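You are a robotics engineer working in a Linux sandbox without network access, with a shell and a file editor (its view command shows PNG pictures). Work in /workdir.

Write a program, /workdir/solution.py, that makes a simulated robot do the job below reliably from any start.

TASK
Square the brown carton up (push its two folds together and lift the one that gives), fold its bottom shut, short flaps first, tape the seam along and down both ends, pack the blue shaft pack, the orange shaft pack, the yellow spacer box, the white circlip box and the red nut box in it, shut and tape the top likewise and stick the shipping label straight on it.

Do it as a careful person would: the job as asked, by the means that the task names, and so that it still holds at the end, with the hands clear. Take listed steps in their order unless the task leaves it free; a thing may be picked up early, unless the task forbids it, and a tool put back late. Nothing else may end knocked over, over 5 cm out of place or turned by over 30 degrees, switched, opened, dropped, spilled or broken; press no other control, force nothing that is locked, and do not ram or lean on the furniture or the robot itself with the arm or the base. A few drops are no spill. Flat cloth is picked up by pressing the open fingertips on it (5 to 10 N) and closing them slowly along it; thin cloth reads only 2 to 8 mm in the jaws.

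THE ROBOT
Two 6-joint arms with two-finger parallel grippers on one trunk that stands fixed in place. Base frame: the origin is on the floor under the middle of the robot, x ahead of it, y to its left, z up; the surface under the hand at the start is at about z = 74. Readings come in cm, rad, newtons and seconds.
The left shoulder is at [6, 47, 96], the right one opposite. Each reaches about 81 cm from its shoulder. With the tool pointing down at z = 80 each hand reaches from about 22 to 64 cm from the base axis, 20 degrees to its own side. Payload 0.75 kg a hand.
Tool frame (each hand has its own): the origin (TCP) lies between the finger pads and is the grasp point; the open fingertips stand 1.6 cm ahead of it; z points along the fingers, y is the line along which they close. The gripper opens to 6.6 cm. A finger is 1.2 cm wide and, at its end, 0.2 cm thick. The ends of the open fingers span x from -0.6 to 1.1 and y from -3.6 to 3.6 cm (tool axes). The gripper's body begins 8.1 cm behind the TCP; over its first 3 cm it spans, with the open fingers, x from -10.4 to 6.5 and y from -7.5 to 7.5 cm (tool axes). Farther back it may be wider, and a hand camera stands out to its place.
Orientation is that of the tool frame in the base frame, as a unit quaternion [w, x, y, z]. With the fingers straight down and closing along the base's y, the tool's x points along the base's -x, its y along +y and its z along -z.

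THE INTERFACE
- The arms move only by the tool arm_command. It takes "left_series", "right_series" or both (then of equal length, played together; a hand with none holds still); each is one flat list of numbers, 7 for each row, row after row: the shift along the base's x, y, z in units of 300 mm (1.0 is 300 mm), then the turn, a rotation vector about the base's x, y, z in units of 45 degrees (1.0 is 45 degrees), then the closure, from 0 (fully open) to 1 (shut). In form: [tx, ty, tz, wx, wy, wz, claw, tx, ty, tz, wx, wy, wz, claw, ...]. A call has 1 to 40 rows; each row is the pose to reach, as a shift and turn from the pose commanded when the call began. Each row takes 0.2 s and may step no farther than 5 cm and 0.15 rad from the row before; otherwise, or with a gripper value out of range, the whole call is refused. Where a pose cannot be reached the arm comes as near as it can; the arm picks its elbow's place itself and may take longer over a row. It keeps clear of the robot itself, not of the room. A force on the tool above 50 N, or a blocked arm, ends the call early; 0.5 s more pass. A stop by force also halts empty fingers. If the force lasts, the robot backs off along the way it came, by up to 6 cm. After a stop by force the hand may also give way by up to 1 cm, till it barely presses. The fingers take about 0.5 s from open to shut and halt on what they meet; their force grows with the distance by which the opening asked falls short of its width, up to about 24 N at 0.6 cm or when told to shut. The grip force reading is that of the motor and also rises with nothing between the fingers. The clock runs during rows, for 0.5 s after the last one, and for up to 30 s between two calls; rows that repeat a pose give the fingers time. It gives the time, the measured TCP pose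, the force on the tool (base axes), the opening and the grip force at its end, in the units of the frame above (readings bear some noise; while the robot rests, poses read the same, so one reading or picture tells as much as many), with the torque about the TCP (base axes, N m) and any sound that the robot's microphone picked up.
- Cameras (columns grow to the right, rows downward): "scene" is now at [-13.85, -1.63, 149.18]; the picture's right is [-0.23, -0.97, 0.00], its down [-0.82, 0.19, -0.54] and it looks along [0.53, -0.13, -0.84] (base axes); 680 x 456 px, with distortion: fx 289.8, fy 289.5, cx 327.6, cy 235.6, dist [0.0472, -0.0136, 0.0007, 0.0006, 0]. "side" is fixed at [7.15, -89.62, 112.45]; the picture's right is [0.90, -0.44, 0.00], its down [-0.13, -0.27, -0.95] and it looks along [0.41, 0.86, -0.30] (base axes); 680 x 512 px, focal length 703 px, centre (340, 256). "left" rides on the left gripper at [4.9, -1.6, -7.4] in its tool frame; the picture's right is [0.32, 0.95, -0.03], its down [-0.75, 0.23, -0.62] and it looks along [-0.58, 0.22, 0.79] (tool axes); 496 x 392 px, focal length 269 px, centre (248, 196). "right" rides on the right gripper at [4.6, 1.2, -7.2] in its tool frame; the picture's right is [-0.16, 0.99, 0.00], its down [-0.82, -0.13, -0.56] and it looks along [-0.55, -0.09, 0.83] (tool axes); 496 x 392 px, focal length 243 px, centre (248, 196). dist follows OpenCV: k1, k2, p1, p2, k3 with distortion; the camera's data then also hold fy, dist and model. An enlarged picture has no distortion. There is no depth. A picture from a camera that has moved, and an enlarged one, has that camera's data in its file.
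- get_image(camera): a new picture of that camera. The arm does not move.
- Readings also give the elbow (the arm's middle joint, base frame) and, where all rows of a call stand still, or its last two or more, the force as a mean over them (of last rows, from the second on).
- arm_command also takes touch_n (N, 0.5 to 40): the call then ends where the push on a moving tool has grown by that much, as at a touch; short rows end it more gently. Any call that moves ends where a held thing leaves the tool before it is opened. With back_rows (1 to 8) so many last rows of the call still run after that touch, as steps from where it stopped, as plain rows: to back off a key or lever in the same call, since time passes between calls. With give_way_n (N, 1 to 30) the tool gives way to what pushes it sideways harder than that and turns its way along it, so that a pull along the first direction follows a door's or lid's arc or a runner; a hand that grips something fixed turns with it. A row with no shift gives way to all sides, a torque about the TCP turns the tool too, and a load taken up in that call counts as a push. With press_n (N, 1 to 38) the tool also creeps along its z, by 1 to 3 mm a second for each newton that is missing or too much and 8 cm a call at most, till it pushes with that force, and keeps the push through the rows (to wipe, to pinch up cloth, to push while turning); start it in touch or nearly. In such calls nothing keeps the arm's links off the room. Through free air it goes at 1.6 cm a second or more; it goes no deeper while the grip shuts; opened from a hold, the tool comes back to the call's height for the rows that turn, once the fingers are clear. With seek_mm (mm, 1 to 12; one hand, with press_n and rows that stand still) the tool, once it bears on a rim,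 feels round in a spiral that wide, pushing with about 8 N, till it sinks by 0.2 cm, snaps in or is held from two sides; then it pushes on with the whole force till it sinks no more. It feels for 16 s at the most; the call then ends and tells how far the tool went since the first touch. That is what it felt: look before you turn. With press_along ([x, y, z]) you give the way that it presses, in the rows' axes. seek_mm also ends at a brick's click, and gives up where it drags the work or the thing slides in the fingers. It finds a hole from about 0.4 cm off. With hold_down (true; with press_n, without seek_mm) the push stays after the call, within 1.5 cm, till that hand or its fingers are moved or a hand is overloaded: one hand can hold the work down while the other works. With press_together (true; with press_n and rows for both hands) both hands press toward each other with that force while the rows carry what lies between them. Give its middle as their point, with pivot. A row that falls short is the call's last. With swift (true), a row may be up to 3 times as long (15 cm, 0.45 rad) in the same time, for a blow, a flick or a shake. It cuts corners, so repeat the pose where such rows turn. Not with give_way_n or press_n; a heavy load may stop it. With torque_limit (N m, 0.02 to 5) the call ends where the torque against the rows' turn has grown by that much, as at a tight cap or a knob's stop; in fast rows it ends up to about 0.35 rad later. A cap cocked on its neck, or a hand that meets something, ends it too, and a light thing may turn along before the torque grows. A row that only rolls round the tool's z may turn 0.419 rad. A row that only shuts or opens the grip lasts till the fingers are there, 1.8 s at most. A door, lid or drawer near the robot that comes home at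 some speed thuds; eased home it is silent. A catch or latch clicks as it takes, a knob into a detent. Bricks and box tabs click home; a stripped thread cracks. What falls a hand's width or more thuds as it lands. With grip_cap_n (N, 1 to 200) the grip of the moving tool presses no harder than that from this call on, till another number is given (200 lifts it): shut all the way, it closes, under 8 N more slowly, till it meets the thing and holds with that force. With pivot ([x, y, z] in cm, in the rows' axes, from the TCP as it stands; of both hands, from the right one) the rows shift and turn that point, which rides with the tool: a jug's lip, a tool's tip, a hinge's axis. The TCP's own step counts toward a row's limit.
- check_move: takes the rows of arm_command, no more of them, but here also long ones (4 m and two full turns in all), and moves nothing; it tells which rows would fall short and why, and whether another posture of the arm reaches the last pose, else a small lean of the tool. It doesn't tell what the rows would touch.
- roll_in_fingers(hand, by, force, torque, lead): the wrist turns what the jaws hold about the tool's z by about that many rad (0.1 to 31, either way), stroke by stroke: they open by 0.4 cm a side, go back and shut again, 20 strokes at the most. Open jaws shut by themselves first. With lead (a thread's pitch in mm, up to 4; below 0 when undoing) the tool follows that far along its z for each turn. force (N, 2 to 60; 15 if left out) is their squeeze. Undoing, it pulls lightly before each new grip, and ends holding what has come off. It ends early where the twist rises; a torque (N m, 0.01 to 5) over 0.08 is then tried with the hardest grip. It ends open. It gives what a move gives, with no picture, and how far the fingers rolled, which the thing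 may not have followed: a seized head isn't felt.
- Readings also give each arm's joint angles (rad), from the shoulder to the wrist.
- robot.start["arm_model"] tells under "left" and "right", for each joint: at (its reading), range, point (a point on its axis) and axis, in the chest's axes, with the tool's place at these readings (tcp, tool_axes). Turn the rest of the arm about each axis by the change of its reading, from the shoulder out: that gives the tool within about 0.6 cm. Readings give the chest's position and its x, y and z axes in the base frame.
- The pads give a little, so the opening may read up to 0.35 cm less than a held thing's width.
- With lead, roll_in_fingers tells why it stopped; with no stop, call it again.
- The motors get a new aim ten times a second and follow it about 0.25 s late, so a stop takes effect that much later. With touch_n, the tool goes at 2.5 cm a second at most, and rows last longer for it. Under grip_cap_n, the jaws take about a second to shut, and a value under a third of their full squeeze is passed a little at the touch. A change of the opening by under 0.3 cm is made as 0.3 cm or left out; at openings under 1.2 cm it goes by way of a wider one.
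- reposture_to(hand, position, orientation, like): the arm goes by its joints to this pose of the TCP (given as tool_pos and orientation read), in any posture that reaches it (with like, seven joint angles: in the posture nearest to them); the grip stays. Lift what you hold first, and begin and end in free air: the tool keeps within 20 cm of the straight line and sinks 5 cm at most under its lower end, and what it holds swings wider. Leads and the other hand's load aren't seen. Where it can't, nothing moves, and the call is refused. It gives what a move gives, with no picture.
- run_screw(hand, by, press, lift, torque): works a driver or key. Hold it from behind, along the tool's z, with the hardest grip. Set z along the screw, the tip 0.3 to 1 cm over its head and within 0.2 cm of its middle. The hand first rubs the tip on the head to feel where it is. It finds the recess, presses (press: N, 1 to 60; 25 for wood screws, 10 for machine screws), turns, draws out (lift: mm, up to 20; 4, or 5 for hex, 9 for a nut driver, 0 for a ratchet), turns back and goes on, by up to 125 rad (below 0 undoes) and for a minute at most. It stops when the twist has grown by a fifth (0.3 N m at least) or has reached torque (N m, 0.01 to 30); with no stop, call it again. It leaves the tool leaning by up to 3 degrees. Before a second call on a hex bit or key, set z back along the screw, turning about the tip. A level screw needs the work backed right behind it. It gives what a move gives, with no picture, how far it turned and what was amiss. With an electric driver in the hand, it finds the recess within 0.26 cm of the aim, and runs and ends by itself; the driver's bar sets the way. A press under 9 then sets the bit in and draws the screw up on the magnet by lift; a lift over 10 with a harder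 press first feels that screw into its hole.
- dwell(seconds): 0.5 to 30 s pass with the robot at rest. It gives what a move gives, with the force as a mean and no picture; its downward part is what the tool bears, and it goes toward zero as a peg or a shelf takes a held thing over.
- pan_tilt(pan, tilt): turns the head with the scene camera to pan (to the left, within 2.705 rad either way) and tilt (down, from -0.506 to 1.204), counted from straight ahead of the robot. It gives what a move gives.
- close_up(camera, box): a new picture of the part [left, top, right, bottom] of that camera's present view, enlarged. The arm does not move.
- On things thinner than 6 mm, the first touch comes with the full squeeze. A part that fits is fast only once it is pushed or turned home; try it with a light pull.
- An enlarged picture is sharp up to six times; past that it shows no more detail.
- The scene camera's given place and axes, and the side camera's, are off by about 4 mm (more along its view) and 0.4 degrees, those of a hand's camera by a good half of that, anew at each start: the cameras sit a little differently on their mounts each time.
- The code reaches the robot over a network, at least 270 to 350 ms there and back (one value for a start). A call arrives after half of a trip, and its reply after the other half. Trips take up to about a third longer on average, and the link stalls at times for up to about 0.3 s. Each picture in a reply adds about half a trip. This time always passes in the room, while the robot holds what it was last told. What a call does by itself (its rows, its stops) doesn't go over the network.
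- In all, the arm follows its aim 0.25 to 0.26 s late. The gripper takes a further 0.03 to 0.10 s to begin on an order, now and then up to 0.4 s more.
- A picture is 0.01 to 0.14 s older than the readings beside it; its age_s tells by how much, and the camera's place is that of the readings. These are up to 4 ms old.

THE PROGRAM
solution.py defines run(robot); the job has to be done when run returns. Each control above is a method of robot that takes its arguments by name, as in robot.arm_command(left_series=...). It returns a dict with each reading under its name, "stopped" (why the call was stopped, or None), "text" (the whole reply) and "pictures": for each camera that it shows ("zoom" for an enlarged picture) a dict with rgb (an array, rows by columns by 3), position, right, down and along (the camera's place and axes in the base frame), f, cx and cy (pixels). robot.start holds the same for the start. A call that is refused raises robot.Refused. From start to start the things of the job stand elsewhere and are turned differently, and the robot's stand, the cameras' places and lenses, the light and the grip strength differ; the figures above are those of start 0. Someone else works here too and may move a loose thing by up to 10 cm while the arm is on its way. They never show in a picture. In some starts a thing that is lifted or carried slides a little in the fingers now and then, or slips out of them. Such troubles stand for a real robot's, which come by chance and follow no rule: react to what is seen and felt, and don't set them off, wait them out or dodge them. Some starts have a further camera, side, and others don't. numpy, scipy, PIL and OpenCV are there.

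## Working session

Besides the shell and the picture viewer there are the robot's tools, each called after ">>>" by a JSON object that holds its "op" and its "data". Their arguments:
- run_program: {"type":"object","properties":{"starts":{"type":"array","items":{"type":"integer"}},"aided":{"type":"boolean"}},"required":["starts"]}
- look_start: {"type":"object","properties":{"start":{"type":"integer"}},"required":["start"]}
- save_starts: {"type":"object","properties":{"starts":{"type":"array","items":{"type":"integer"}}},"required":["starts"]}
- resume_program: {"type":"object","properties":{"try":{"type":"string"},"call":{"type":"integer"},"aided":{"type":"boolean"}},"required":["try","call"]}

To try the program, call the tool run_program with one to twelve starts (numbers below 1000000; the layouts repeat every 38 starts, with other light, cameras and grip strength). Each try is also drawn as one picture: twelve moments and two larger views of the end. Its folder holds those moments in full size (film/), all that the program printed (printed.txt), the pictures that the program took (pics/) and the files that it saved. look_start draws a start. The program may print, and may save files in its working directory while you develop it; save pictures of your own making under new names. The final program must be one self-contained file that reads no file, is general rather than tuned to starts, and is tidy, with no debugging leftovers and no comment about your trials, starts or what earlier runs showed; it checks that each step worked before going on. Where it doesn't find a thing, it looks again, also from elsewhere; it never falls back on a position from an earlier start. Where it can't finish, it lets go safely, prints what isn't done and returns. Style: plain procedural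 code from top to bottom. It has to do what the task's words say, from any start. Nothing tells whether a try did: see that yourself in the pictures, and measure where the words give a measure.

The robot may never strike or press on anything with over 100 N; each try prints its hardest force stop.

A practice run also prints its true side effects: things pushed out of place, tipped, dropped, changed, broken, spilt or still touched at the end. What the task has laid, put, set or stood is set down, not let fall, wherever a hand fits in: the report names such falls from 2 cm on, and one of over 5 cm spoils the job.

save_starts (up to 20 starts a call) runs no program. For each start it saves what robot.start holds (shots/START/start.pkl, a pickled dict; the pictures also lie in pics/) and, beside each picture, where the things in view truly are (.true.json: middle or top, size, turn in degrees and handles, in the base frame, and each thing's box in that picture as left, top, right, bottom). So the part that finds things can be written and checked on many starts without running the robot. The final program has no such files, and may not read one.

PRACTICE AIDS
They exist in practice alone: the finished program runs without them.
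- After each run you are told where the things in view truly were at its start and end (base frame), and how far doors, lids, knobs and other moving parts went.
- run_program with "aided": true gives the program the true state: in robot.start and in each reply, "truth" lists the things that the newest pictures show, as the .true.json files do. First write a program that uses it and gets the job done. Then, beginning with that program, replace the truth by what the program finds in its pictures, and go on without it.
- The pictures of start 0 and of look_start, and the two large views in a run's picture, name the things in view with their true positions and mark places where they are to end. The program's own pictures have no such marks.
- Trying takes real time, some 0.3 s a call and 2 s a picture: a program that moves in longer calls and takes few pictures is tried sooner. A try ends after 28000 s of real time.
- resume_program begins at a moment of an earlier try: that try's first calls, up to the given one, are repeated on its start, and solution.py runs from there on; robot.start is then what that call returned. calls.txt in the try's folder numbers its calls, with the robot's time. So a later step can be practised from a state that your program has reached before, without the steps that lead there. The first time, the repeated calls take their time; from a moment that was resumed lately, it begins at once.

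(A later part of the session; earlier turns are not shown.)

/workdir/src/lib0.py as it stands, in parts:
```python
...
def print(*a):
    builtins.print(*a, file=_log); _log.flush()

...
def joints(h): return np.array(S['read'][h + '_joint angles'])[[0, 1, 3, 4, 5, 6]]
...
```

```bash
cd /workdir && sed -n '/^def feel_table/,$p' prog/e_calibrate.py; cat prog/g_carry.py prog/h_shut.py prog/k_flip.py
```

```text
def feel_table():
    """Finds the table's height by a light touch on the flat carton, beside its left fold."""
    middle, axes, half = find(CARTON)

    def route(slant, across):
        spot = middle + axes @ [-19.5, across, 0.7]
        return [(spot + up * Z, tool(lean((spot - shoulder("left")) * FLAT, slant), x=-Z), 0) for up in (6, 0, -2)]

    poses = route(*roomiest("left", itertools.product((40, 30, 50, 20), (0, -4, -9)), route, (CARTON, "table")))
    spot, fingers, _ = poses[1]
    travel("left", poses)
    move(left=[(spot + 1.5 * Z, fingers, 0)])
    for depth in (0.6, 1.1, 1.6, 2.1):
        move(step=0.5, hold=1, left=[(spot - depth * Z, fingers, 0)])
        height = pose_now("left")[0][2]
        show("touch", ["left"])  # dev
        if height > spot[2] - depth + 0.55:
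            world.update({"table": height - 1.06 + 0.6 * fingers[2, 0], "table felt": True})
            note("table", world["table"], "by size", middle[2] - half[2])  # dev
            move(left=[(spot + 8 * Z, fingers, 0)])
            park("left")
            return
    raise Trouble("the carton is not felt where it is seen")


def find_table():
    """Finds the green mat, and with it the table's edges and two places for the carton that both hands reach."""
    def shape(numbers):
        return [corners_of(np.array([*numbers[:2], world["table"] + MAT]), turn(Z, numbers[2]), [24, 15, 0])]

    middle, axes, _ = things[CARTON]
    guesses = [np.add([*middle[:2], yaw_of(axes[:, 0])], shift) for shift in itertools.product((-4, 0, 4), range(-6, 7, 3), range(-20, 21, 5))]
    view = look_closely(corners_of(*things[CARTON]), 10)
    hidden = hidden_part(view, as_parts([block for name in things for block in solids[name]]))
    (x, y, yaw), agreement, _ = best_fit(view, "green", hidden, shape, guesses, [3, 3, 10])
    dev_view("mat", view, parts=shape([x, y, yaw])); note("mat", x, y, yaw, agreement, _)  # dev
    if agreement < 0.5:
        raise Trouble("the mat is not to be found")
    note_table(np.array([x, y, world["table"]]), turn(Z, yaw))


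def note_table(mat_middle, axes):
    """The table's top goes on for 30 cm to the left of the mat, and for 3 cm in front of it."""
    world["mat"] = (mat_middle, axes, np.array([24.0, 15.0, 99.0]))
    world["table top"] = (mat_middle + 17 * axes[:, 1], axes, np.array([54.0, 35.0, 99.0]))
    front = mat_middle - 18 * axes[:, 1]
    edge = front[0] - (front[1] + 4) * axes[0, 0] / axes[1, 0]
    ahead = max(np.clip(edge - 23, -2, 0), edge - 30)
    world["packing place"] = np.array([35 + ahead, min(0.6 * ahead, max(mat_middle[1] + 19, -4)), -90])
    packs = np.vstack([outline_of(things[name]) for name in PACKS])
    places = [np.array([max(x, edge + 7.7), -17, -52.5]) for x in np.linspace(37.5, 35, 6)]
    world["taping place"] = max(places, key=lambda place: min(gap_to(packs, [(*standing_frame(*place), CARTON_HALF + 20 * Z)]).min(), 1.8))


def survey():
    """Finds all things roughly, calibrates clear of them, and then finds them exactly."""
    solids["back of the table"] = [([102, 0, 90], np.eye(3), [25, 100, 25])]
    names = (CARTON, LABEL, GUN, *PACKS, *sorted(BOXES, key=lambda name: "white" in name))
    views = look_around()
    for name in names:
        if not searched_out(name, views):
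            find(name)
    calibrate()
    feel_table()
    for name in names:
        find(name)
    find_table()
# ------------------------------------------------------------------ carrying the carton

def standing_frame(x, y, yaw):
    """Middle and axes of the standing carton: on its open flaps or, once it is turned over, on its bottom."""
    return np.array([x, y, world["table"] + MAT + (HINGE_HEIGHTS[0] + FLAP if world["lower flaps"] == OPEN else CARTON_HALF[2])]), turn(Z, yaw)


def note_standing(place):
    things[CARTON] = (*standing_frame(*place), CARTON_HALF)
    solids[CARTON] = carton_blocks(*standing_frame(*place), world["upper flaps"], world["lower flaps"])


@contextlib.contextmanager
def carton_imagined(blocks):
    """For planning ahead, takes the carton to be these blocks."""
    present, solids[CARTON] = solids[CARTON], blocks
    yield
    solids[CARTON] = present


def see_standing(*likely_flaps, spread=12.0, least=0.57):
    """Looks at the standing carton; gives its middle, u and w, and notes the angles of its upper flaps."""
    middle, axes, _ = things[CARTON]
    numbers = fit_carton(lambda n: carton_blocks(*standing_frame(*n[:3]), np.minimum(n[4:], 92), world["lower flaps"], n[3]),
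                         [np.array([*middle[:2], yaw_of(axes[:, 0]), 90, *flaps]) for flaps in likely_flaps or [world["upper flaps"]]],
                         [2, 2, 8, 3 if world["lower flaps"] == OPEN else 0.5] + [spread] * 4, least)
    things[CARTON] = middle, axes, _ = (*standing_frame(*numbers[:3]), CARTON_HALF)
    world["upper flaps"] = np.minimum(numbers[4:], 90)
    return middle, axes[:, 0], axes[:, 1]


def see_shut():
    return see_standing(SHUT, spread=0.01, least=0.67)


def come_to_carton(plan):
    """Takes hands to the start of the routes that plan() gives as {hand: poses}; anew if the carton was moved meanwhile."""
    for _ in range(4):
        routes, (middle, axes, half) = plan(), things[CARTON]
        for hand in routes:
            travel(hand, routes[hand])
        if axes[2, 2] > 0.5:
            see_standing()
        else:
            see_lying(middle - HALF_LENGTH * axes[:, 0], axes[:, 0], [90])
        if shift_between(things[CARTON], (middle, axes, half)) < 0.8:
            return routes
    raise Trouble("the carton does not keep still")


def along(routes, first, last, **how):
    """Moves the hands along a stretch of {hand: poses}."""
    move(**how, **{hand: poses[first:last] for hand, poses in routes.items()})


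def on_short_flap(hand, middle, axes, pitch, splay, back=0.0, opening=0.0):
    """The pose in which a hand pinches the upper short flap on its side, clear of the far flap."""
    flap = turn(Y, -SIDE[hand] * splay)
    fingers = flap @ turn(X, -pitch) @ tool(-Z, x=-Y)
    tip = [-SIDE[hand] * END, np.interp(pitch, [0, 25, 37, 49], [0, 3, 1.8, 0]), HINGE_HEIGHTS[1]] + 4.9 * flap[:, 2]
    return middle + axes @ (tip + back * fingers[:, 2] / fingers[2, 2]), axes @ fingers, opening


def carrying_route(hand, goal, lift, pitch, splay):
    """Poses that come at a short flap, lift the carton, stand it at the goal and leave it."""
    middle, axes, _ = things[CARTON]
    start, tilt = np.array([*middle[:2], yaw_of(axes[:, 0])]), 90 * (axes[2, 2] < 0.5)
    frames = [(middle + lift * Z, axes)]
    for t in np.linspace(0.1, 1, 10):
        place, level = standing_frame(*(start + t * (goal - start)))
        c, s = cos_sin(tilt * (1 - t))
        frames.append((place + (lift + CARTON_HALF[1] * s + (HINGE_HEIGHTS[0] + FLAP) * (c - 1)) * Z, level @ turn(X, tilt * (1 - t))))
    return ([on_short_flap(hand, middle, axes, pitch, splay, back, 5.8) for back in (4.6, 0)]
            + [on_short_flap(hand, *frame, pitch, splay) for frame in frames + [standing_frame(*goal)]]
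            + [on_short_flap(hand, *standing_frame(*goal), angle, splay, back, 4.5) for angle, back in ((pitch, 0), (min(pitch, -10), 5.5))])


def carry_by_flaps(goal, lift=1.5, bearing=0.0):
    """Takes the lying or standing carton by its short flaps and stands it at the goal (x, y, yaw)."""
    best_pitch = 25 if things[CARTON][1][2, 2] < 0.5 else -5
    grips = sorted(itertools.product(range(-29, 50, 6), (10, 16, 4)), key=lambda grip: abs(grip[0] - best_pitch) + 3 * abs(grip[1] - 10))

    def route_of(hand):
        return carrying_route(hand, goal, lift, *roomiest(hand, grips, lambda *grip: carrying_route(hand, goal, lift, *grip), AT_WORK))

    routes = come_to_carton(lambda: {hand: route_of(hand) for hand in HANDS})
    along(routes, 1, 2)
    set_jaws(0, HANDS)
    show("pinch")  # dev
    if min(reading(hand, "width") for hand in HANDS) < 0.12:
        along({hand: poses[1::-1] for hand, poses in routes.items()}, 0, None)
        raise Trouble("a flap is not in the jaws")
    along(routes, 2, 3, step=0.4, push=dict.fromkeys(HANDS, bearing * Z))
    along(routes, 3, -3, step=1.5, swing=5)
    show("carried"); look("scene"); angles()  # dev
    along(routes, -3, -2, step=0.4, push=dict.fromkeys(HANDS, 0 * Z))
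    along(routes, -2, -1, hold=2)
    along(routes, -1, None)
    note_standing(goal)
    see_standing()
# ------------------------------------------------------------------ folding the flaps

def on_carton(tip, fingers, opening, hand="right"):
    """A pose that is given in the carton's own frame; for the left hand, turned by half a turn about the carton's middle."""
    middle, axes, _ = things[CARTON]
    axes = axes @ turn(Z, 180 * (hand == "left"))
    return middle + axes @ tip, axes @ fingers, opening


def with_both(pose, rows, **how):
    """Moves both hands through pose(hand, *row) for each of the rows."""
    move(**how, **{hand: [pose(hand, *row) for row in rows] for hand in HANDS})


def slanted_routes(pose, slants, rows):
    """{hand: poses} through pose(hand, slant, *row), at the first of the slants with which that arm has room."""
    def route(hand, slant):
        return [pose(hand, slant, *row) for row in rows]

    return {hand: route(*most_room(hand, [(hand, slant) for slant in slants], route, AT_WORK, 0.3)[1]) for hand in HANDS}


def behind_short_flap(hand, slant, angle, back=0.0):
    """A pose with both fingertips on the outside of a short flap."""
    return on_carton([END + back, 0, HINGE_HEIGHTS[1]] + turn(Y, -angle) @ [0.7, 0, 5], tool(lean(-X, slant), x=-Z), 5.6, hand)


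def inside_flap(hand, slant, outward, angle, up=0.0):
    """A pose with the fingertips on the inside of a flap that leans out by this angle."""
    c, s = cos_sin(angle)
    return on_carton(outward * (CARTON_HALF - 0.9 + 6 * s) + (4.9 + 6 * c + up) * Z, tool(lean(-X, slant), x=X), 0, hand)


def astride_long_flap(hand, roll, opening, up, back=0.0, aside=3.2):
    """A pose with one finger outside a long flap and the other, whose place is given, over the short flap beside it."""
    fingers = turn(Y, 62) @ turn(Z, -roll) @ tool(-Z, x=X)
    return on_carton([END - 4.3 + back, -aside, HINGE_HEIGHTS[1] + up] + opening / 2 * fingers[:, 1], fingers, opening, hand)


def astride_seam(up, opening, across=0.0, slant=45.0):
    """The left hand's pose with a fingertip over each long flap."""
    return on_carton([-11, across, CARTON_HALF[2] + 0.3 + up], tool(lean(X, slant), x=-X), opening)


def bend_flaps_outward(*ways):
    """Bends the short flaps (X) or the long ones (-Y) outward: opposite ones at once, so that the pushes balance."""
    rows = [(ways[0], -30, 5)] + [(way, angle) for way in ways for angle in (-25, 0, 20, 36, 37, 36, 10, -25)] + [(ways[-1], -25, 5)]
    along(come_to_carton(lambda: slanted_routes(inside_flap, (35, 43, 50, 58, 65), rows)), 1, None, step=0.9)


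def crease_short_flaps():
    """Folds both short flaps in at once. They spring back half way. A long flap that leans inward would block them."""
    if max(world["upper flaps"][::2]) > 3.5:
        bend_flaps_outward(-Y)
        see_standing(np.where([1, 0, 1, 0], -10, world["upper flaps"]))
    rows = [(-20, 3), (-20, 1)] + [(angle,) for angle in (0, 22, 45, 70, 90, 110, 80, 45)] + [(45, 7)]
    routes = come_to_carton(lambda: slanted_routes(behind_short_flap, (50, 44, 56, 38), rows))
    near, _, far, _ = world["upper flaps"]
    along(routes, 1, -3, step=0.8)
    look("scene"); angles("shorts")  # dev
    along(routes, -3, None, step=1.2)
    world["upper flaps"] = (min(near, 3), 55, min(far, 3), 55)


def drawing_over_route(hand):
    """Poses that take a hand astride its long flap: from above or, if that leans inward already, from the end."""
    angle = world["upper flaps"][2 * (hand == "left")]
    if angle > 15:
        rows = [(48, 6.6, up, back) for up, back in ((1.4, 8), (1.2, 4), (1.2, 0))]
    else:
        rows = [(20, 6.6, up, back, 4.6 - 0.11 * np.clip(angle, -25, 3)) for up, back in ((4.3, 7.5), (4.3, 2), (3.2, 0))]
        rows += [(20, 6.6, -0.8), (35, 6.6, -0.3)]
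    return [astride_long_flap(hand, *row) for row in rows + [(48, 6.6, 0), (62, 6.6, 0.2), (80, 6.6, 0.3)]]


def draw_long_flaps_over():
    """Each hand holds a short flap down with one finger, and draws a long flap over it with the other."""
    routes = come_to_carton(lambda: {hand: drawing_over_route(hand) for hand in HANDS})
    along(routes, 1, 4, step=1.2)
    exert(left=-26 * Z, right=-26 * Z)
    along(routes, 4, None, step=1, push={hand: things[CARTON][1] @ [0, -5 * SIDE[hand], -26] for hand in HANDS})
    show("rolled"); look("scene"); angles()  # dev
    for _ in range(3):
        with_both(astride_long_flap, [(80, opening, 0.3) for opening in (6.6, 4.6, 2.2)], step=0.3, hold=3, push=dict.fromkeys(HANDS, -26 * Z))
        show("closed")  # dev
        see_standing((65, 90, 65, 90), (52, 90, 52, 90))
        if world["upper flaps"][2] > 58 and max(reading(hand, "width") for hand in HANDS) < 2.9:
            return
    raise Trouble("the long flaps do not come over the short ones")


def press_long_flaps_down():
    """The left hand takes both long flaps over from above, and presses them shut once the right hand is out."""
    move(step=0.5, hold=1, push={"left": 0 * Z}, left=[astride_long_flap("left", 80, 6.6, 0.4)])
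    move(step=1.2, left=[astride_long_flap("left", 80, 6.6, up, back) for up, back in ((0.8, 0), (0.9, 4), (1.2, 8))])
    see_standing((68, 90, 40, 88), (65, 90, 30, 86))
    route = [astride_seam(up, 6.6, across) for up, across in ((10, 3.5), (6, 3), (5.2, 0), (1.4, -0.2))]
    travel("left", route)
    move(step=0.8, left=route[1:])
    look("scene"); angles("astride"); show("astride", ["left"])  # dev
    move(step=0.4, hold=1, push={"right": 0 * Z}, right=[astride_long_flap("right", 80, 4.5, 0.3)])
    move(step=1, right=[astride_long_flap("right", 80, 4.5, up, back) for up, back in ((0.5, 0), (0.7, 4), (1.1, 8))])
    see_standing((66, 90, 66, 90))
    move(step=0.5, left=[astride_seam(0.5, 6.6), astride_seam(0, 5)])


def fold_shut():
    """Folds the short flaps in and the long ones over them. The left hand stays and holds these down."""
    if world["upper flaps"][2] > 72:
        along(come_to_carton(lambda: {"left": [astride_seam(up, 5) for up in (5, 0)]}), 1, None, step=0.8)
    else:
        if max(world["upper flaps"][::2]) <= 15:
            crease_short_flaps()
        draw_long_flaps_over()
        ckpt()  # dev
        press_long_flaps_down()
    exert(left=-12 * Z)
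    show("held", ["left"])  # dev
    if pose_now("left")[0][2] > pose_sent("left")[0][2] + 1.2:
        raise Trouble("the flaps do not go down")
    park("right")
    see_shut()
# ------------------------------------------------------------------ turning the carton over

def on_end_wall(hand, frame, height, twist, tilt, out=0.0, up=0.0):
    """The pose in which both pads of a hand bear on the end wall on its side."""
    half_turn = turn(Z, 180 * (hand == "left"))
    tip = [CARTON_HALF[0] + 0.6 * abs(cos_sin(tilt)[1]) + out, 0, height]
    return in_frame((frame[0] + up * Z, frame[1] @ half_turn), tip, turn(X, twist) @ tool(lean(-X, 90 - tilt), x=Z), FULL_OPENING)


def squeezing_route(hand, goal, way, twist, tilt):
    """Poses that come at an end wall, carry the carton to the goal and leave it. With a way of 1 or -1 they roll it over."""
    middle, axes, _ = things[CARTON]
    start, height = np.array([*middle[:2], yaw_of(axes[:, 0])]), -1.5 if way else 2.5
    poses = [on_end_wall(hand, (middle, axes), height, twist, tilt, out, up) for out, up in ((2.5, 6), (2, 0), (0, 0))]
    for t, lift in [(t, 2.5 if way else 0.8) for t in np.linspace(0, 1, 19)] + [(1, 0)]:
        (place, level), (c, s) = standing_frame(*(start + t * (goal - start))), cos_sin(180 * t * abs(way))
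        rolled = level @ turn(X, 180 * t * way)
        above_mat = (place[2] - world["table"] - MAT + height) * c if c > 0 else (height - CARTON_HALF[2]) * c
        frame = place * FLAT + (world["table"] + MAT + min(above_mat + lift + 20 * s, 21)) * Z - height * rolled[:, 2], rolled
        poses.append(on_end_wall(hand, frame, height, twist, tilt * c))
    return poses + [on_end_wall(hand, frame, height, twist, tilt * c, out, up) for out, up in ((2.5, 0.3), (3, 7))]


def carry_by_ends(goal, way=0):
    """Takes the standing carton between both hands and stands it at the goal; with a way of 1 or -1, the other way up."""
    grips = sorted(itertools.product(range(-180, 180, 10), (17, -17)), key=lambda grip: -grip[1] * cos_sin(grip[0])[0])

    def route_of(hand):
        return squeezing_route(hand, goal, way, *roomiest(hand, grips, lambda *grip: squeezing_route(hand, goal, way, *grip), AT_WORK))

    def squeeze(yaw):
        return {hand: 18 * SIDE[hand] * heading(yaw) for hand in HANDS}

    routes = come_to_carton(lambda: {hand: route_of(hand) for hand in HANDS})
    along(routes, 1, 2)
    along(routes, 2, 3, step=0.5)
    exert(**squeeze(yaw_of(things[CARTON][1][:, 0])))
    show("squeeze")  # dev
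    along(routes, 3, 4, step=0.6)
    along(routes, 4, -3, step=1.5, swing=5, push=squeeze(goal[2]))
    show("carried"); look("scene"); angles()  # dev
    along(routes, -3, -2, step=0.4, hold=1)
    exert(left=0 * Z, right=0 * Z)
    along(routes, -2, None, step=1.2)
    if way:
        world.update({"lower flaps": SHUT, "upper flaps": OPEN})
    note_standing(goal)
    see_standing()
```

```bash
cd /workdir && sed -n 1,75p prog/f_square.py; cat prog/m_label.py; cat prog/c_outline.py
```

```text
# ------------------------------------------------------------------ squaring the carton

END, FLANK = HALF_LENGTH + BOARD / 2, HALF_WIDTH + BOARD / 2   # from the carton's middle to its walls
CARTON_HALF = np.array([HALF_LENGTH + BOARD, HALF_WIDTH + BOARD, HINGE_HEIGHTS[0] + BOARD / 2])
AT_WORK = (CARTON, *HANDS)                                     # what hands that work on the carton may come near
PAST_UPRIGHT = 101.0                                           # from this corner angle on, a push from above leans the carton over
ROOMY_FOLD = np.array([41.0, 8.0, 0.0])                        # with its left fold here, the flat carton suits both arms


def fit_carton(blocks, guesses, spread, least=0.57):
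    """Fits blocks(numbers) to a new picture of the carton, and searches for it if need be. The numbers begin with x, y and yaw."""
    def shape(numbers):
        return as_parts(blocks(numbers))

    def fitted(border, groups):
        view = look_closely(np.vstack([part for group in groups for part in shape(group[0])]), border)
        fit = max((best_fit(view, "brown", hidden_part(view), shape, group, spread, 0.35) for group in groups), key=lambda fit: fit[1] * fit[2])
        dev_view("carton", view, parts=shape(fit[0]), guesses=guesses); note("carton fit", *fit); angles()  # dev
        return fit[0], fit[1] * (fit[2] > 0.3)

    numbers, agreement = fitted(5, [[guess] for guess in guesses])
    if agreement < 0.7:
        steps = (0, 3.5, -3.5, 7, -7, 10.5, -10.5)
        shifts = np.pad(list(itertools.product(steps, steps, (0, 15, -15))), ((0, 0), (0, len(spread) - 3)))
        numbers, agreement = fitted(5, [[fitted(15, [guess + shifts for guess in guesses])[0]], [numbers]])
    if agreement < least:
        raise Trouble("the carton is not as expected")
    solids[CARTON] = blocks(numbers)
    return numbers


def lying_frame(x, y, yaw, corner_angle, tilt=0.0):
    """Middle and axes of the carton while it lies on a long wall with its left fold at x, y."""
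    axes = turn(Z, yaw) @ turn(Y, -tilt) @ turn(X, 90)
    return [x, y, world["table"] + MAT + BOARD] + axes @ (HALF_LENGTH * X + HALF_WIDTH * heading(corner_angle)), axes


def see_lying(fold, u, likely_angles, tilts=(0,)):
    """Gives the lying carton's left fold, its u and the angle at that fold."""
    x, y, yaw, angle, _ = fit_carton(lambda n: carton_blocks(*lying_frame(*n), OPEN, OPEN, n[3]),
                                     [np.array([*fold[:2], yaw_of(u), angle, tilt]) for tilt in tilts for angle in likely_angles],
                                     [2, 2, 8, 15, 0.3 + max(tilts)])
    things[CARTON], world["corner angle"] = (*lying_frame(x, y, yaw, angle), CARTON_HALF), angle
    return np.array([x, y, fold[2]]), heading(yaw), angle


def behind_left_fold(fold, u, up, slant, swivel):
    """The pose in which the left fingertips stand on the mat as a stop for the left fold."""
    toward = turn(Z, swivel) @ u
    return fold - 0.7 * u + (up - 0.5) * Z, tool(lean(toward, slant), x=-Z), 0


def leaving_left_fold(fold, u):
    return [behind_left_fold(fold - way * u, u, up, PAST_UPRIGHT - 44, 0) for way, up in ((2, 1.3), (3.5, 3), (6, 9))]


def right_fold(fold, u, angle):
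    c, s = cos_sin(angle)
    return fold + 2 * (HALF_LENGTH + HALF_WIDTH * c) * u + 2 * HALF_WIDTH * s * Z


def against_right_fold(fold, u, angle, up, slant):
    """The pose in which both right fingertips push on the right fold."""
    rise = cos_sin(angle)[1]
    return right_fold(fold, u, angle) + (0.1 + 0.5 * rise) * u + (up - 0.5 * rise) * Z, tool(lean(-u, slant), x=u), 3.3


def astride_right_fold(fold, u, angle, up=0.0, swivel=50.0):
    """The pose with one right fingertip on the upper wall and the other behind the right wall."""
    fingers = turn(Z, -swivel) @ turn(u, -18) @ tool(lean(-u, 33), x=u)
    behind = right_fold(fold, u, angle) + np.interp(angle, [78, 90, 135], [0.4, 0.7, 2.4]) * u + (up - 1.5) * Z
    return behind + FULL_OPENING / 2 * fingers[:, 1], fingers, FULL_OPENING


def raising_routes(fold, u, angle, slide, left_slant, swivel, right_slant):
# ------------------------------------------------------------------ the label

LABEL_EDGE, LABEL_PINCH, LABEL_ACROSS = 5.7, 1.2, 3.4   # from its middle to its free edge; how much is pinched; its w on the carton


def at_label_edge(roll, slant, back=0.0, up=0.0, opening=0.0):
    """A pose with one finger above the label's free edge and the other below it."""
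    return in_frame(things[LABEL], [LABEL_PINCH - LABEL_EDGE - back, 0, up], tool(lean(X, slant), y=roll * Z), opening)


def peeling_route(roll, slant):
    return ([at_label_edge(roll, slant, back, up, 2.6) for back, up in ((5, 4), (3, 0), (0, 0))]
            + [at_label_edge(roll, slant, back, up) for back, up in ((1, 1), (2, 3), (4, 6), (6, 13))])


def laying_label(roll, way, up, dip=45.0, opening=0.0, askew=(0.0, 0.0)):
    """The left hand's pose over the carton. askew is how far the label is swung and shifted in the fingers."""
    fingers = tool(lean(X, 90 - dip), y=roll * Z)
    return on_carton([way, LABEL_ACROSS, CARTON_HALF[2] + up] - askew[1] * fingers[:, 0], fingers @ turn(Y, -askew[0]), opening)


def see_label_in_hand(roll):
    """How far the drooping label is swung and shifted in the fingers, or None if it does not show there."""
    tip, fingers = pose_now("left")

    def shape(numbers):
        swing, shift, slide, *droops = numbers
        axes = fingers @ turn(Y, swing)
        steps = [axes @ turn(X, roll * droop)[:, 2] * 2 * LABEL_EDGE / 3 for droop in np.cumsum([0, *droops])]
        spine = np.cumsum([tip + axes @ [shift, 0, slide - LABEL_PINCH], *steps], 0)
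        return [np.vstack([spine[k:k + 2] + side * HALF_SIZES[LABEL][1] * axes[:, 0] for side in (-1, 1)]) for k in range(3)]

    view = look_closely(tip + 5 * fingers[:, 2], 10)
    numbers, agreement, seen = best_fit(view, "white", hidden_part(view), shape, [[swing, 0, 0, 20, 6] for swing in (0, 8, -8, 16, -16, 25, -25)],
                                        [8, 0.6, 0.5, 8, 4])
    dev_view("label", view, parts=shape(numbers)); note("label in hand", numbers, agreement, seen)  # dev
    return numbers[:2] if agreement > 0.7 and seen > 0.4 else None


def label_lies_straight():
    middle, axes, _ = things[CARTON]

    def shape(numbers):
        return [corners_of(middle + axes @ [*numbers[:2], CARTON_HALF[2]], axes @ turn(Z, numbers[2]), HALF_SIZES[LABEL])]

    view = look_closely(corners_of(*things[CARTON]), 0)
    numbers, agreement, _ = best_fit(view, "white", hidden_part(view), shape, list(itertools.product((-2, 0, 2), (1, 3, 5), (-15, 0, 15))), [2, 2, 10], 0.25)
    dev_view("label", view, parts=shape(numbers)); note("label lies", numbers, agreement)  # dev
    return agreement > 0.7 and abs(numbers[2]) < 10


def press_label(way):
    """Presses on the label with both right fingertips, and keeps pressing."""
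    route = [on_carton([way + up / 3, LABEL_ACROSS, CARTON_HALF[2] + 0.3 + up], tool(lean(-X, 25), x=X), 4.0) for up in (3, 0)]
    if length(pose_sent("right")[0] - route[0][0]) > 8:
        travel("right", route)
    move(step=0.8, right=route)
    exert(right=-9 * Z)


def stop_pressing():
    exert(right=0 * Z)
    move(right=[shifted("right", 3 * Z)])


def peel_label():
    """Peels the label off its feeder and brings it over the carton. Gives the hand's roll, and how askew the label is in it."""
    find(LABEL)
    rolls = sorted((1, -1), key=lambda roll: -room_along("left", [laying_label(roll, -3, up) for up in (12, 2)], AT_WORK))
    roll, slant = roomiest("left", itertools.product(rolls, (65, 60, 55, 50)), peeling_route, (LABEL,))
    travel("left", peeling_route(roll, slant))
    check_unmoved("left", LABEL)
    routes = {"left": peeling_route(roll, slant)}
    along(routes, 1, 3, step=0.8, hold=1)
    set_jaws(0, ["left"])
    along(routes, 3, None, step=0.7)
    arms["left"]["load"] = np.array([[0, -1.5 * roll, 6, 5.5]])
    del solids[LABEL][0]
    travel("left", [laying_label(roll, -4, 11, 15), laying_label(roll, -3, 12), laying_label(roll, -3.6, 2)])
    dev_label("shown")  # dev
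    askew = see_label_in_hand(roll)
    if askew is None and confirmed(LABEL, look_closely(corners_of(*things[LABEL]), 5)):
        raise Trouble("the label is still on its feeder")
    return roll, (0, 0) if askew is None else askew


def stick_label():
    """Lays the label beside the seam, its free end first, and presses it on."""
    see_shut()
    roll, askew = peel_label()
    see_shut()
    move(left=[laying_label(roll, -3, 12, askew=askew)])
    move(step=0.7, left=[laying_label(roll, way, up, askew=askew) for way, up in ((-3, 7), (-3.6, 4), (-3.6, 2))])
    dev_label("laid")  # dev
    press_label(4.3)
    set_jaws(1.6, ["left"])
    move(step=0.6, left=[laying_label(roll, way, up, opening=1.6, askew=askew) for way, up in ((-6.5, 3.5), (-11, 8))])
    let_go_of_load("left")
    park("left")
    for way in (0.3, -3.7):
        stop_pressing()
        press_label(way)
    stop_pressing()
    park("right")
    dev_label("stuck")  # dev
    see_shut()
    if not label_lies_straight():
        print("Not done: the label does not lie straight on the carton.")
# ------------------------------------------------------------------ outlines in pictures

# Hue range and the ranges of saturation to try, both of log(red / green) and log(green / blue).
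COLOURS = {"brown": (25, 80, [(0.17, 1.2), (0.2, 0.68)]), "blue": (190, 260, [(0.25, 2), (0.38, 2)]),
           "orange": (22, 60, [(0.45, 2), (0.62, 2)]), "yellow": (62, 100, [(0.4, 2), (0.62, 2)]),
           "red": (-25, 27, [(0.3, 2), (0.45, 2)]), "green": (130, 202, [(0.16, 2), (0.24, 2)])}


def colour_logs(view, blur=0.8):
    """Logarithms of the colours, with the camera's colour cast taken out."""
    logs = np.log(cv2.GaussianBlur(view["rgb"].astype(np.float32), (0, 0), blur) + 8)
    if view["camera"] not in world["casts"]:
        pale = logs[(np.ptp(logs, axis=2) < 0.3) & (logs.max(2) < 5.5)]
        pale = pale[pale.mean(1) > np.percentile(pale.mean(1), 95) - 0.8]
        world["casts"][view["camera"]] = np.median(pale - pale.mean(1, keepdims=True), 0)
    return logs - world["casts"][view["camera"]]


def colour_masks(view, colour):
    """Several masks, from generous to strict, of what has this colour."""
    logs = colour_logs(view)
    warm, yellow = logs[..., 0] - logs[..., 1], logs[..., 1] - logs[..., 2]
    hue, saturation, light = (np.degrees(np.arctan2(yellow, warm)) + 60) % 360 - 60, np.hypot(warm, yellow), logs.mean(2)
    if colour == "white":
        brightest = np.percentile(light, 99.7)
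        masks = [(saturation < 0.25) & (light > brightest - less) for less in (0.62, 0.5, 0.4, 0.31, 0.23, 0.16, 0.1)]
    else:
        low, high, ranges = COLOURS[colour]
        masks = [(hue > low) & (hue < high) & (saturation > least) & (saturation < most) for least, most in ranges]
    if colour == "orange" and masks[1].any():   # in bright light it is as pale as the carton, but redder
        masks.append(masks[0] & (logs[..., 0] > np.percentile(logs[masks[1], 0], 70) - 0.12))
    return [cv2.medianBlur(mask.astype(np.uint8), 3) for mask in masks]


def pixels_per_cm(view, point):
    return view["focal"][0] / project(view, np.asarray(point))[1]


def point_at(view, pixel, height):
    """Where the line of sight through a pixel of an undistorted picture comes to this height."""
    place, axes = camera_pose(view)
    ray = axes @ np.append((pixel - view["centre"]) / view["focal"], 1)
    return place + ray * (height - place[2]) / min(ray[2], -1e-3)


def silhouette(view, parts):
    """Mask of a shape that is given as a list of convex parts, each by its corners."""
    mask = np.zeros(view["rgb"].shape[:2], np.uint8)
    for part in parts:
        cv2.fillConvexPoly(mask, cv2.convexHull(np.int32(16 * project(view, part)[0].clip(-9999, 9999))), 1, shift=4)
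    return mask


def hidden_part(view, screens=()):
    """Mask of the picture's rim and of what the robot and the given convex parts may cover."""
    platform = [np.array([[x, y, 83.5] for x in (8, 18) for y in (-62, 62)])] * (view["camera"] == "scene")
    hidden = cv2.dilate(silhouette(view, [*screens, *platform]), np.ones((9, 9), np.uint8))
    cv2.rectangle(hidden, (0, 0), hidden.shape[::-1], 1, 6)
    for hand in HANDS:
        middles, radii = arm_balls(hand, view["joints"][hand][None], view["openings"][hand], loaded=False)
        upper_arm = np.linspace(shoulder(hand), arm_points(hand, view["joints"][hand])[3], 6)
        pixels, depths = project(view, np.vstack([middles[0], upper_arm]))
        for pixel, depth, radius in zip(pixels, depths, 1.15 * np.r_[radii, [5] * 6] + 0.4):
            if depth > 1.3 * radius:
                cv2.circle(hidden, np.int32(pixel).tolist(), int(radius * view["focal"][0] / depth), 1, -1)
    return hidden > 0


def outline_gaps(view, pose, parts, pixels):
    """How many pixels outside a shape's outline each of the pixels lies."""
    gaps = []
    for part in parts:
        corners = project(view, part, pose)[0]
        corners = corners[cv2.convexHull(corners.astype(np.float32), returnPoints=False)[:, 0]]
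        normals = unit((np.roll(corners, -1, 0) - corners) @ [[0, -1], [1, 0]] + 1e-12)
        gaps.append((pixels @ normals.T - (corners * normals).sum(1)).max(1))
    return np.min(gaps, 0)


def edge_pixels(mask, hidden):
    """The visible pixels on a mask's outer edges, and their outward directions."""
    contours = cv2.findContours(mask, cv2.RETR_EXTERNAL, cv2.CHAIN_APPROX_NONE)[0]
    contours = [contour for contour in contours if len(contour) > 20]
    filled = cv2.GaussianBlur(cv2.drawContours(np.zeros(mask.shape, np.float32), contours, -1, 1, -1), (0, 0), 1.5)
    pixels = np.vstack([np.zeros((0, 2), int)] + [contour[:, 0] for contour in contours])
    columns, rows = pixels[~hidden[pixels[:, 1], pixels[:, 0]]].T
    outward = unit(1e-9 - np.stack(np.gradient(filled)[::-1], -1)[rows, columns])
    return np.column_stack([columns, rows]) + outward / 2, outward


def fit_outline(view, edges, hidden, shape, guesses, spread, tolerance=0.17):
    """Fits shape(numbers) to edges, from the best of the guesses on, which hold to about spread.

    Gives the numbers, the share of the shape's visible outline that the edges confirm, and that share of its whole outline.
    """
    pose, middle = camera_pose(view), np.vstack(shape(guesses[0])).mean(0)
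    scale = pixels_per_cm(view, middle)
    pixels, outward = (part[::max(1, int(0.2 * scale))] for part in edges)

    def matching(numbers, reach):
        gaps, beyond = outline_gaps(view, pose, shape(numbers), np.vstack([pixels, pixels + outward])).reshape(2, -1)
        return pixels[(np.abs(gaps) < reach * scale + 1) & (beyond - gaps > 0.8)]

    def misfit(steps, near, reach):
        gaps = outline_gaps(view, pose, shape(guess + steps * spread), near) / (0.3 * reach * scale)
        return np.r_[np.sign(gaps) * np.sqrt(np.log1p(gaps ** 2)), steps]

    guess = np.array(max(guesses, key=lambda numbers: len(matching(numbers, 1.5))), float)
    steps = np.zeros(len(guess))
    for reach in (3.0, 1.0, 0.4):
        steps = least_squares(misfit, steps, args=(matching(guess + steps * spread, reach), reach), max_nfev=12, ftol=1e-3).x
    numbers = guess + steps * spread
    own = silhouette(view, shape(numbers))
    whole, visible = (edge_pixels(own, part)[0] for part in (np.zeros_like(hidden), hidden))
    confirmed = (cKDTree(edges[0]).query(visible)[0] < tolerance * scale + 1).sum()
    return numbers, confirmed / (len(visible) + 1), confirmed / (len(whole) + 1)


def best_fit(view, colour, hidden, shape, guesses, spread, tolerance=0.17):
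    """The best fit of a shape to any of a colour's masks."""
    return max((fit_outline(view, edge_pixels(mask, hidden), hidden, shape, guesses, np.array(spread), tolerance)
                for mask in colour_masks(view, colour)), key=lambda fit: fit[1] * fit[2])
```

```bash
cd /workdir && awk '$1>=255 && $1<=300' runs/096_start33/log.txt | cut -c1-220 | head -60
```

```text
256 rolled l p [35.31 -8.3  94.65] dp [-0.43 -0.02 -0.28] dR [-1.4  3.   1.4] F [-3.5 10.7 17.7] w 6.36
256 rolled r p [ 39.24 -25.14  94.71] dp [ 0.08  0.26 -0.22] dR [ 1.4 -2.1  1.9] F [-10.1  -1.6  17.9] w 6.36
257  carton (30.20 -22.00 87.10) -55.00 90  {backB:40.5 frontB:42.1 leftB:94.0 rightB:94.2}
258 closed l p [34.81 -8.19 92.92] dp [-0.16 -0.29 -0.09] dR [ 0.3 -0.8 -0.7] F [ 4.5 -8.5 24.5] w 2.35
258 closed r p [ 39.89 -25.44  92.92] dp [-0.36  0.74 -0.1 ] dR [-0.   0.7  0.5] F [-10.    5.9  23.7] w 2.31
259 carton fit [ 37.52 -16.73 -55.66  93.    77.18  90.49  72.63  90.  ] 0.91 0.70
259  carton (30.40 -22.10 87.10) -56.00 90  {backB:71.9 backwall:88.0 frontB:72.5 leftB:93.2 leftwall:92.0 rightB:93.6}
259 CKPT  t 575.20 cpu 55.02
262 carton fit [ 37.68 -16.9  -55.92  91.6   72.77  90.    38.5   88.  ] 0.92 0.82
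262  carton (30.60 -22.20 87.20) -56.00 90  {backB:38.5 backwall:88.2 frontB:72.7 leftB:88.3 leftwall:91.8 rightB:93.9}
265 astride carton (30.60 -22.20 87.20) -56.00 90  {backB:69.0 backwall:88.3 frontB:72.8 leftwall:91.7 rightB:94.2}
265 astride l p [31.34 -8.13 95.18] dp [-0.01 -0.23  1.12] dR [-0.7 -1.  -0.7] F [-0.5 -0.3 10.3] w 6.55
268 carton fit [ 37.67 -17.28 -55.7   91.85  68.77  90.91  67.12  90.  ] 0.78 0.64
268  carton (30.20 -22.60 87.10) -56.00 90  {backB:64.3 frontB:66.6}
270 held l p [31.19 -8.59 93.22] dp [-0.28 -0.4   0.56] dR [-0.9 -0.6 -0.6] F [ 0.  -2.5 15. ] w 4.83
272 carton fit [ 37.62 -17.2  -55.22  88.96  90.    90.    90.    90.  ] 0.84 0.64
272  carton (29.30 -22.00 87.40) -56.00 88  {frontB:88.1}
273 spotted red tape gun scene 0.98 0.89 [ 42.85 -40.86  76.66] -22.50
273 roomiest gun 0.35 (38 0)
276 spotted red tape gun right 1.00 0.94 [ 42.95 -40.82  76.66] -22.10 err [ 0.47 -0.1  -0.17] 0.90
277 ! (stopped in row 7 (right hand): the force on the tool passed its limit at 50 N (the readings are from after the stop); the commanded pose is now the measured one)
277 RETRY stopped in row 7 (right hand): the force on the tool passed its limit at 50 N (the readings are from after the stop); the commanded pose is now the measured one
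283 spotted red tape gun scene 0.98 0.89 [ 42.88 -40.86  76.66] -22.40
283 roomiest gun 0.34 (38 0)
286 spotted red tape gun right 1.00 1.00 [ 42.96 -40.81  76.66] -22.10 err [ 0.47 -0.1  -0.17] 0.90
288 spotted red tape gun right 1.00 0.76 [ 42.93 -40.81  76.66] -22.10 err [ 0.45 -0.09 -0.17] 0.90
288 NEAR red tape gun True [-0.02 -0.01  0.  ]
290 grip red tape gun r p [ 39.5  -40.97  75.3 ] dp [0.24 0.18 0.04] dR [-0.  -0.4  0.3] F [-2.8 -0.7  4.9] w 2.18
291 trial r p [ 38.94 -41.12  76.98] dp [-0.32  0.03 -0.29] dR [-0.2  0.8  0.3] F [  3.6   2.8 -12.6] w 2.18
291 strength 66.07 126.00
292 lifted r p [ 39.2  -41.08  85.12] dp [-0.06  0.06 -0.14] dR [-0.   0.3  0.2] F [ -0.5   0.2 -10.9] w 2.18
296 in hand red tape gun [-0.14  0.1   0.06  0.9   0.56 -0.66] 0.90 0.69 (off [ 0.2   0.04 -0.26])
298 in hand red tape gun [ 0.06  0.05 -0.15  0.03 -1.08 -2.4 ] 0.96 0.76 (off [ 0.1   0.1  -0.23])
299 seen true [17.53 -0.25  0.75] model [17.36 -0.32  1.13] sent [17.21 -0.17  1.43] w 2.18 carton [-1.73 -0.43  0.17] 0 
300 carton fit [ 36.76 -16.25 -55.66  88.61  90.    90.    90.    90.  ] 0.91 0.73
300  carton (29.20 -21.10 87.10) -56.00 89  {backB:72.6 frontB:76.3}
```

```bash
cd /workdir && python3 - <<'EOF'
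import json,numpy as np
np.set_printoptions(precision=2,suppress=True,linewidth=200)
for l in open('runs/096_start33/joints.txt'):
    r=json.loads(l)
    if 274<=r[0]<=290: print(r[0],r[1][0],np.array(r[2][6:12]),np.array(r[3]),np.array(r[4]),r[5:])
EOF
awk '$1>=360 && $1<=380' runs/096_start33/log.txt | cut -c1-200
```

```text
274 r [ 0.43 -0.05  2.47 -1.18  0.6  -1.07] [ 0.42 -0.04  2.47 -1.18  0.59 -1.07] [0.8 0.7 3.6] [False, True, False]
275 r [ 0.47 -0.02  2.51 -1.25  0.55 -1.14] [ 0.44 -0.03  2.5  -1.26  0.56 -1.06] [ 10.2 -11.4  19.5] [False, True, False]
277 r [ 0.47  0.23  2.54 -1.75  0.53 -0.58] [ 0.44  0.08  2.52 -1.57  0.53 -0.64] [-1.3 -0.5 -4.1] [True, True, False]
278 r [ 0.44  0.08  2.53 -1.57  0.53 -0.64] [ 0.44  0.07  2.52 -1.57  0.53 -0.64] [ 0.3  0.1 -6.4] [False, False, False]
279 r [ 0.44  0.08  2.53 -1.57  0.53 -0.64] [ 0.44  0.07  2.52 -1.56  0.53 -0.64] [-0.4  1.1 -6. ] [False, False, False]
280 r [ 0.48 -0.15  2.58 -1.25  0.58 -0.98] [ 0.48 -0.16  2.57 -1.24  0.59 -0.97] [ 7.7  2.1 -3.7] [False, False, False]
282 r [-0.25 -0.5   1.75  0.    1.3   0.  ] [-0.25 -0.5   1.75  0.    1.3   0.  ] [ 0.9 -0.4 -5.5] [False, True, False]
284 r [ 0.42 -0.05  2.47 -1.18  0.6  -1.08] [ 0.43 -0.05  2.47 -1.17  0.6  -1.09] [0.8 0.  3.8] [False, True, False]
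285 r [ 0.47 -0.02  2.51 -1.25  0.55 -1.14] [ 0.47 -0.02  2.52 -1.25  0.55 -1.15] [1.  0.8 3.6] [False, True, False]
287 r [ 0.47  0.26  2.54 -1.82  0.54 -0.51] [ 0.47  0.26  2.54 -1.82  0.54 -0.51] [ 1.9 -0.4  4.2] [False, True, False]
289 r [ 0.47  0.39  2.53 -2.02  0.58 -0.28] [ 0.47  0.39  2.52 -2.01  0.57 -0.29] [-4.6 -2.6  5.6] [False, True, False]
290 r [ 0.47  0.39  2.53 -2.02  0.58 -0.28] [ 0.47  0.4   2.52 -2.03  0.58 -0.27] [-2.8 -0.7  4.9] [False, True, False]
360 carton fit [ 36.5  -15.96 -55.82  89.77  90.    91.05  92.87  90.  ] 0.90 0.87
360  carton (29.40 -20.90 87.10) -56.00 90  {frontB:86.0}
361 tape [2.23 2.16 2.03 1.89 1.89 1.96 1.89 1.81 1.8  1.8  1.84]
361 roomiest right 6.00 (6 7 25)
364 tape [2.38 2.39]
364 CKPT bringing it to the packing place t 806.90 cpu 62.30
364 roomiest left 2.35 (-180 -17)
364 roomiest right 2.11 (-180 -17)
367 carton fit [ 36.48 -15.97 -55.83  89.71  90.    92.78  95.2   90.  ] 0.89 0.78
367  carton (29.40 -20.90 87.10) -56.00 90  {backB:86.2 frontB:86.0}
370 squeeze l p [30.2  -5.1  93.94] dp [ 1.6  -0.78  4.38] dR [-3.9 -3.2 -0.2] F [-3.4  7.   2.6] w 6.59
370 squeeze r p [ 43.62 -26.09  89.48] dp [-0.78  1.52 -0.08] dR [0.3 0.1 1.7] F [ 9.4 -0.2 -4. ] w 6.59
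372 carried l p [35.41 12.62 94.34] dp [ 0.41 -1.45  3.98] dR [-4.7 -0.4 -1.4] F [-7.4  2.   2.4] w 6.59
372 carried r p [ 34.35 -13.27  90.56] dp [-0.65  0.8   0.2 ] dR [0.2 0.  1.5] F [ 8.   1.6 -5.9] w 6.59
373  carton (22.00 -2.20 86.20) -70.00 84  {backB:86.2 frontB:86.0}
377 carton fit [ 30.88   1.7  -74.97  94.97  80.56  88.77  89.78  66.26] 0.60 0.48
377  carton (22.00 -2.10 86.20) -70.00 84  {backB:86.2 frontB:86.0}
378 carton fit [ 29.63   1.17 -66.42  87.3   90.    82.95  78.95  77.27] 0.85 0.64
378  carton (22.00 -2.10 86.20) -70.00 84  {backB:86.2 frontB:86.0}
379 carton fit [ 29.6    1.18 -66.49  87.43  63.68  98.46  78.29  77.24] 0.88 0.65
379  carton (22.00 -2.10 86.20) -70.00 84  {backB:86.2 frontB:86.0}
379 CKPT turning it over t 838.70 cpu 65.00
379 roomiest left -1.88 (-80 -17)
379 TROUBLE the left hand has no room (<lambda>:2436 carry_by_ends:1966 come_to_carton:1414 <lambda>:1966 route_of:1961 roomiest:461)
379 CKPT trouble t 838.70 cpu 65.21
```

```bash
cd /workdir && cat > tools/j.py <<'EOF'
import json,sys,numpy as np
np.set_printoptions(precision=2,suppress=True,linewidth=200)
d,a,b=sys.argv[1],int(sys.argv[2]),int(sys.argv[3]); H=sys.argv[4] if len(sys.argv)>4 else 'lr'
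for l in open(f'/workdir/runs/{d}/joints.txt'):
    r=json.loads(l)
    if a<=r[0]<=b and r[1][0] in H: print(r[0],r[1][0],np.array(r[2][6:12]),(np.array(r[3])-r[2][6:12]),np.array(r[4]).round(0),'push',np.array(r[2][18:21]).round(0),''.join('SEH'[i] for i in range(3) if r[5+i]))
EOF
python3 tools/j.py 096_start19 780 895 l | awk 'NR<6 || NR>32'; awk '$1>=788 && $1<=812' runs/096_start19/log.txt | cut -c1-200
```

```text
781 l [ 1.22  0.57  1.59 -0.78  0.27  0.99] [ 0.   -0.03 -0.   -0.   -0.01 -0.  ] [-1. -4. 13.] push [0. 0. 0.] E
782 l [ 1.22  0.57  1.59 -0.78  0.27  0.99] [ 0.   -0.    0.   -0.01 -0.01  0.  ] [ 0. -7. 13.] push [  0.   0. -12.] E
808 l [ 1.17  0.78  1.02 -0.07  1.03  0.28] [ 0.   -0.02 -0.02  0.   -0.01 -0.  ] [-6. 14.  1.] push [  0.   0. -12.] E
809 l [ 1.17  0.78  1.02 -0.07  1.03  0.28] [ 0.   -0.01 -0.02  0.01 -0.01 -0.01] [-1.  4.  7.] push [  0.   0. -22.] E
813 l [ 1.17  0.78  1.02 -0.07  1.03  0.28] [ 0.   -0.01 -0.02  0.01 -0.01 -0.01] [-2.  4.  7.] push [  0.   0. -22.] E
788 spotted red tape gun right 0.98 0.87 [ 42.02 -63.96  77.58] 34.70 err [ 0.16  0.26 -0.07] 0.70
790 spotted red tape gun right 1.00 0.75 [ 42.04 -64.02  77.58] 34.60 err [ 0.17  0.2  -0.07] 0.60
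790 NEAR red tape gun True [-0.02 -0.06  0.  ]
792 grip red tape gun r p [ 40.27 -67.48  75.99] dp [-0.   -0.24 -0.19] dR [ 0.1 -0.1 -0.2] F [-4.8  7.8  4.1] w 2.16
793 trial r p [ 40.09 -67.29  78.  ] dp [-0.19 -0.06 -0.18] dR [0.2 0.4 0.4] F [  5.   -6.4 -12.2] w 2.2
793 strength 45.67 126.00
794 ! (stopped in row 6 (right hand): the held thing left the tool; the commanded pose is now the measured one)
794 RETRY stopped in row 6 (right hand): the held thing left the tool; the commanded pose is now the measured one
799 spotted red tape gun scene 0.98 0.98 [ 42.25 -65.93  77.58] 32.80
799 roomiest gun 5.20 (38 0)
801 spotted red tape gun right 1.00 0.91 [ 42.31 -65.84  77.58] 33.00 err [ 0.24  0.18 -0.07] 0.00
803 spotted red tape gun right 1.00 0.77 [ 42.24 -65.82  77.58] 33.10 err [ 0.18  0.2  -0.07] 0.10
803 NEAR red tape gun True [-0.04  0.05  0.  ]
805 grip red tape gun r p [ 40.41 -69.21  76.08] dp [-0.06 -0.15 -0.1 ] dR [-0.   0.1 -0.2] F [-3.7  4.5  3.4] w 2.16
806 trial r p [ 40.12 -68.8   77.78] dp [-0.35  0.26 -0.4 ] dR [0.4 0.7 0.4] F [  2.6  -3.1 -11.5] w 2.16
806 strength 43.69 126.00
807 lifted r p [ 40.42 -69.28  86.12] dp [-0.04 -0.22 -0.06] dR [-0.3  0.3  0.4] F [ -0.3   1.3 -11.2] w 2.16
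812 in hand red tape gun [-0.05 -0.03  0.01  0.9  11.36  0.58] 0.93 0.70 (off [ 0.2  -0.06  0.04])
```

```bash
cd /workdir && python3 tools/j.py 096_start33 268 296 l; python3 tools/j.py 096_start19 876 896 l; echo; python3 tools/j.py 096_start23 466 480
```

```text
269 l [ 1.18  0.45  1.54 -0.34  0.38  0.52] [ 0.   -0.02 -0.01 -0.01 -0.02 -0.  ] [ 2. -3. 13.] push [0. 0. 0.] E
270 l [ 1.18  0.45  1.54 -0.34  0.38  0.52] [ 0.01 -0.01 -0.   -0.01 -0.01  0.01] [ 0. -2. 15.] push [  0.   0. -12.] E
293 l [1.15 0.73 0.87 0.01 1.23 0.2 ] [-0.01 -0.02 -0.03 -0.    0.   -0.01] [-8. 14. -2.] push [  0.   0. -12.] E
294 l [1.15 0.73 0.87 0.01 1.23 0.2 ] [-0.01 -0.01 -0.03  0.    0.01 -0.01] [ 1. -5. 12.] push [  0.   0. -22.] E
884 l [ 0.54  0.26  1.61 -0.86  1.12 -1.58] [ 0.    0.02 -0.19  0.12  0.14 -0.15] [-10.   6.  -3.] push [0. 0. 0.] E
885 l [ 1.03  0.73  1.53 -1.4   1.01 -2.57] [ 0.02  0.01 -0.15  0.1   0.11 -0.16] [-5.  8.  3.] push [0. 0. 0.] E
887 l [ 0.94  0.87  1.41 -1.47  0.94 -2.56] [ 0.02  0.   -0.14  0.11  0.11 -0.16] [-4.  6.  3.] push [0. 0. 0.] E
888 l [ 0.94  0.87  1.41 -1.47  0.94 -2.56] [ 0.02  0.   -0.14  0.11  0.11 -0.16] [-6.  7.  3.] push [0. 0. 0.] E
889 l [ 1.05  0.55  1.51 -1.29  1.07 -2.79] [ 0.02  0.04 -0.19  0.07  0.14 -0.14] [ 0.  2. -6.] push [0. 0. 0.] E
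890 l [ 1.12  0.56  1.4  -0.68 -0.21 -0.64] [ 0.01  0.03 -0.3   0.91  0.47 -2.42] [-2.  4.  0.] push [0. 0. 0.] SE

467 l [ 1.2   0.43  1.77  1.12 -0.29 -2.31] [ 0.   -0.    0.   -0.01 -0.01 -0.  ] [ 2.  1. 25.] push [ -0.  -0. -26.] E
467 r [ 0.13  0.48  1.7   0.88  1.68 -0.86] [-0.01 -0.01 -0.01  0.01  0.    0.01] [-12.  -5.  33.] push [  0.   0. -26.] E
469 l [ 1.19  0.34  1.92  0.83 -0.3  -2.05] [ 0.   -0.01  0.01 -0.02 -0.01  0.  ] [ 2.  2. 28.] push [  0.   0. -26.] E
469 r [ 0.19  0.43  1.79  0.94  1.59 -0.85] [-0.01 -0.01 -0.01  0.01  0.    0.01] [-8. -8. 34.] push [  0.   0. -26.] E
471 l [ 1.18  0.24  2.    0.88 -0.28 -2.1 ] [ 0.    0.03 -0.05 -0.   -0.02  0.02] [ 2. -2. -0.] push [ 0.  0. -3.] SE
473 l [ 1.18  0.27  1.96  0.88 -0.3  -2.08] [ 0.    0.   -0.   -0.01 -0.    0.01] [-1.  4.  3.] push [0. 0. 0.] 
473 r [ 0.19  0.43  1.79  0.94  1.59 -0.85] [ 0.02 -0.01 -0.02  0.07  0.01  0.01] [ 1. -1. -5.] push [0. 0. 0.] E
474 r [ 0.19  0.43  1.79  0.94  1.59 -0.85] [ 0.02 -0.01 -0.02  0.07  0.01  0.01] [ 1. -1. -5.] push [0. 0. 0.] E
475 r [ 0.19  0.43  1.79  0.94  1.59 -0.85] [ 0.02 -0.01 -0.02  0.07  0.01  0.01] [-2.  0. -0.] push [0. 0. 0.] E
476 r [ 0.11  0.42  1.68  0.89  1.72 -0.8 ] [ 0.02 -0.04 -0.02  0.08  0.02  0.02] [-3.  1. -6.] push [0. 0. 0.] E
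477 r [-0.25 -0.5   1.75  0.    1.3   0.  ] [ 0.05 -0.   -0.09  0.01  0.04 -0.02] [3. 0. 3.] push [0. 0. 0.] E
478 l [ 1.18  0.27  1.96  0.88 -0.3  -2.08] [ 0.    0.   -0.   -0.   -0.    0.01] [1. 5. 3.] push [0. 0. 0.] 
479 l [ 1.18  0.27  1.96  0.88 -0.3  -2.08] [ 0.    0.   -0.   -0.   -0.    0.01] [1. 3. 2.] push [0. 0. 0.] 
480 l [ 1.18  0.18  1.89  1.43 -0.23 -2.65] [ 0.    0.01  0.01 -0.02  0.    0.03] [ 0. -1. -5.] push [0. 0. 0.] 
```

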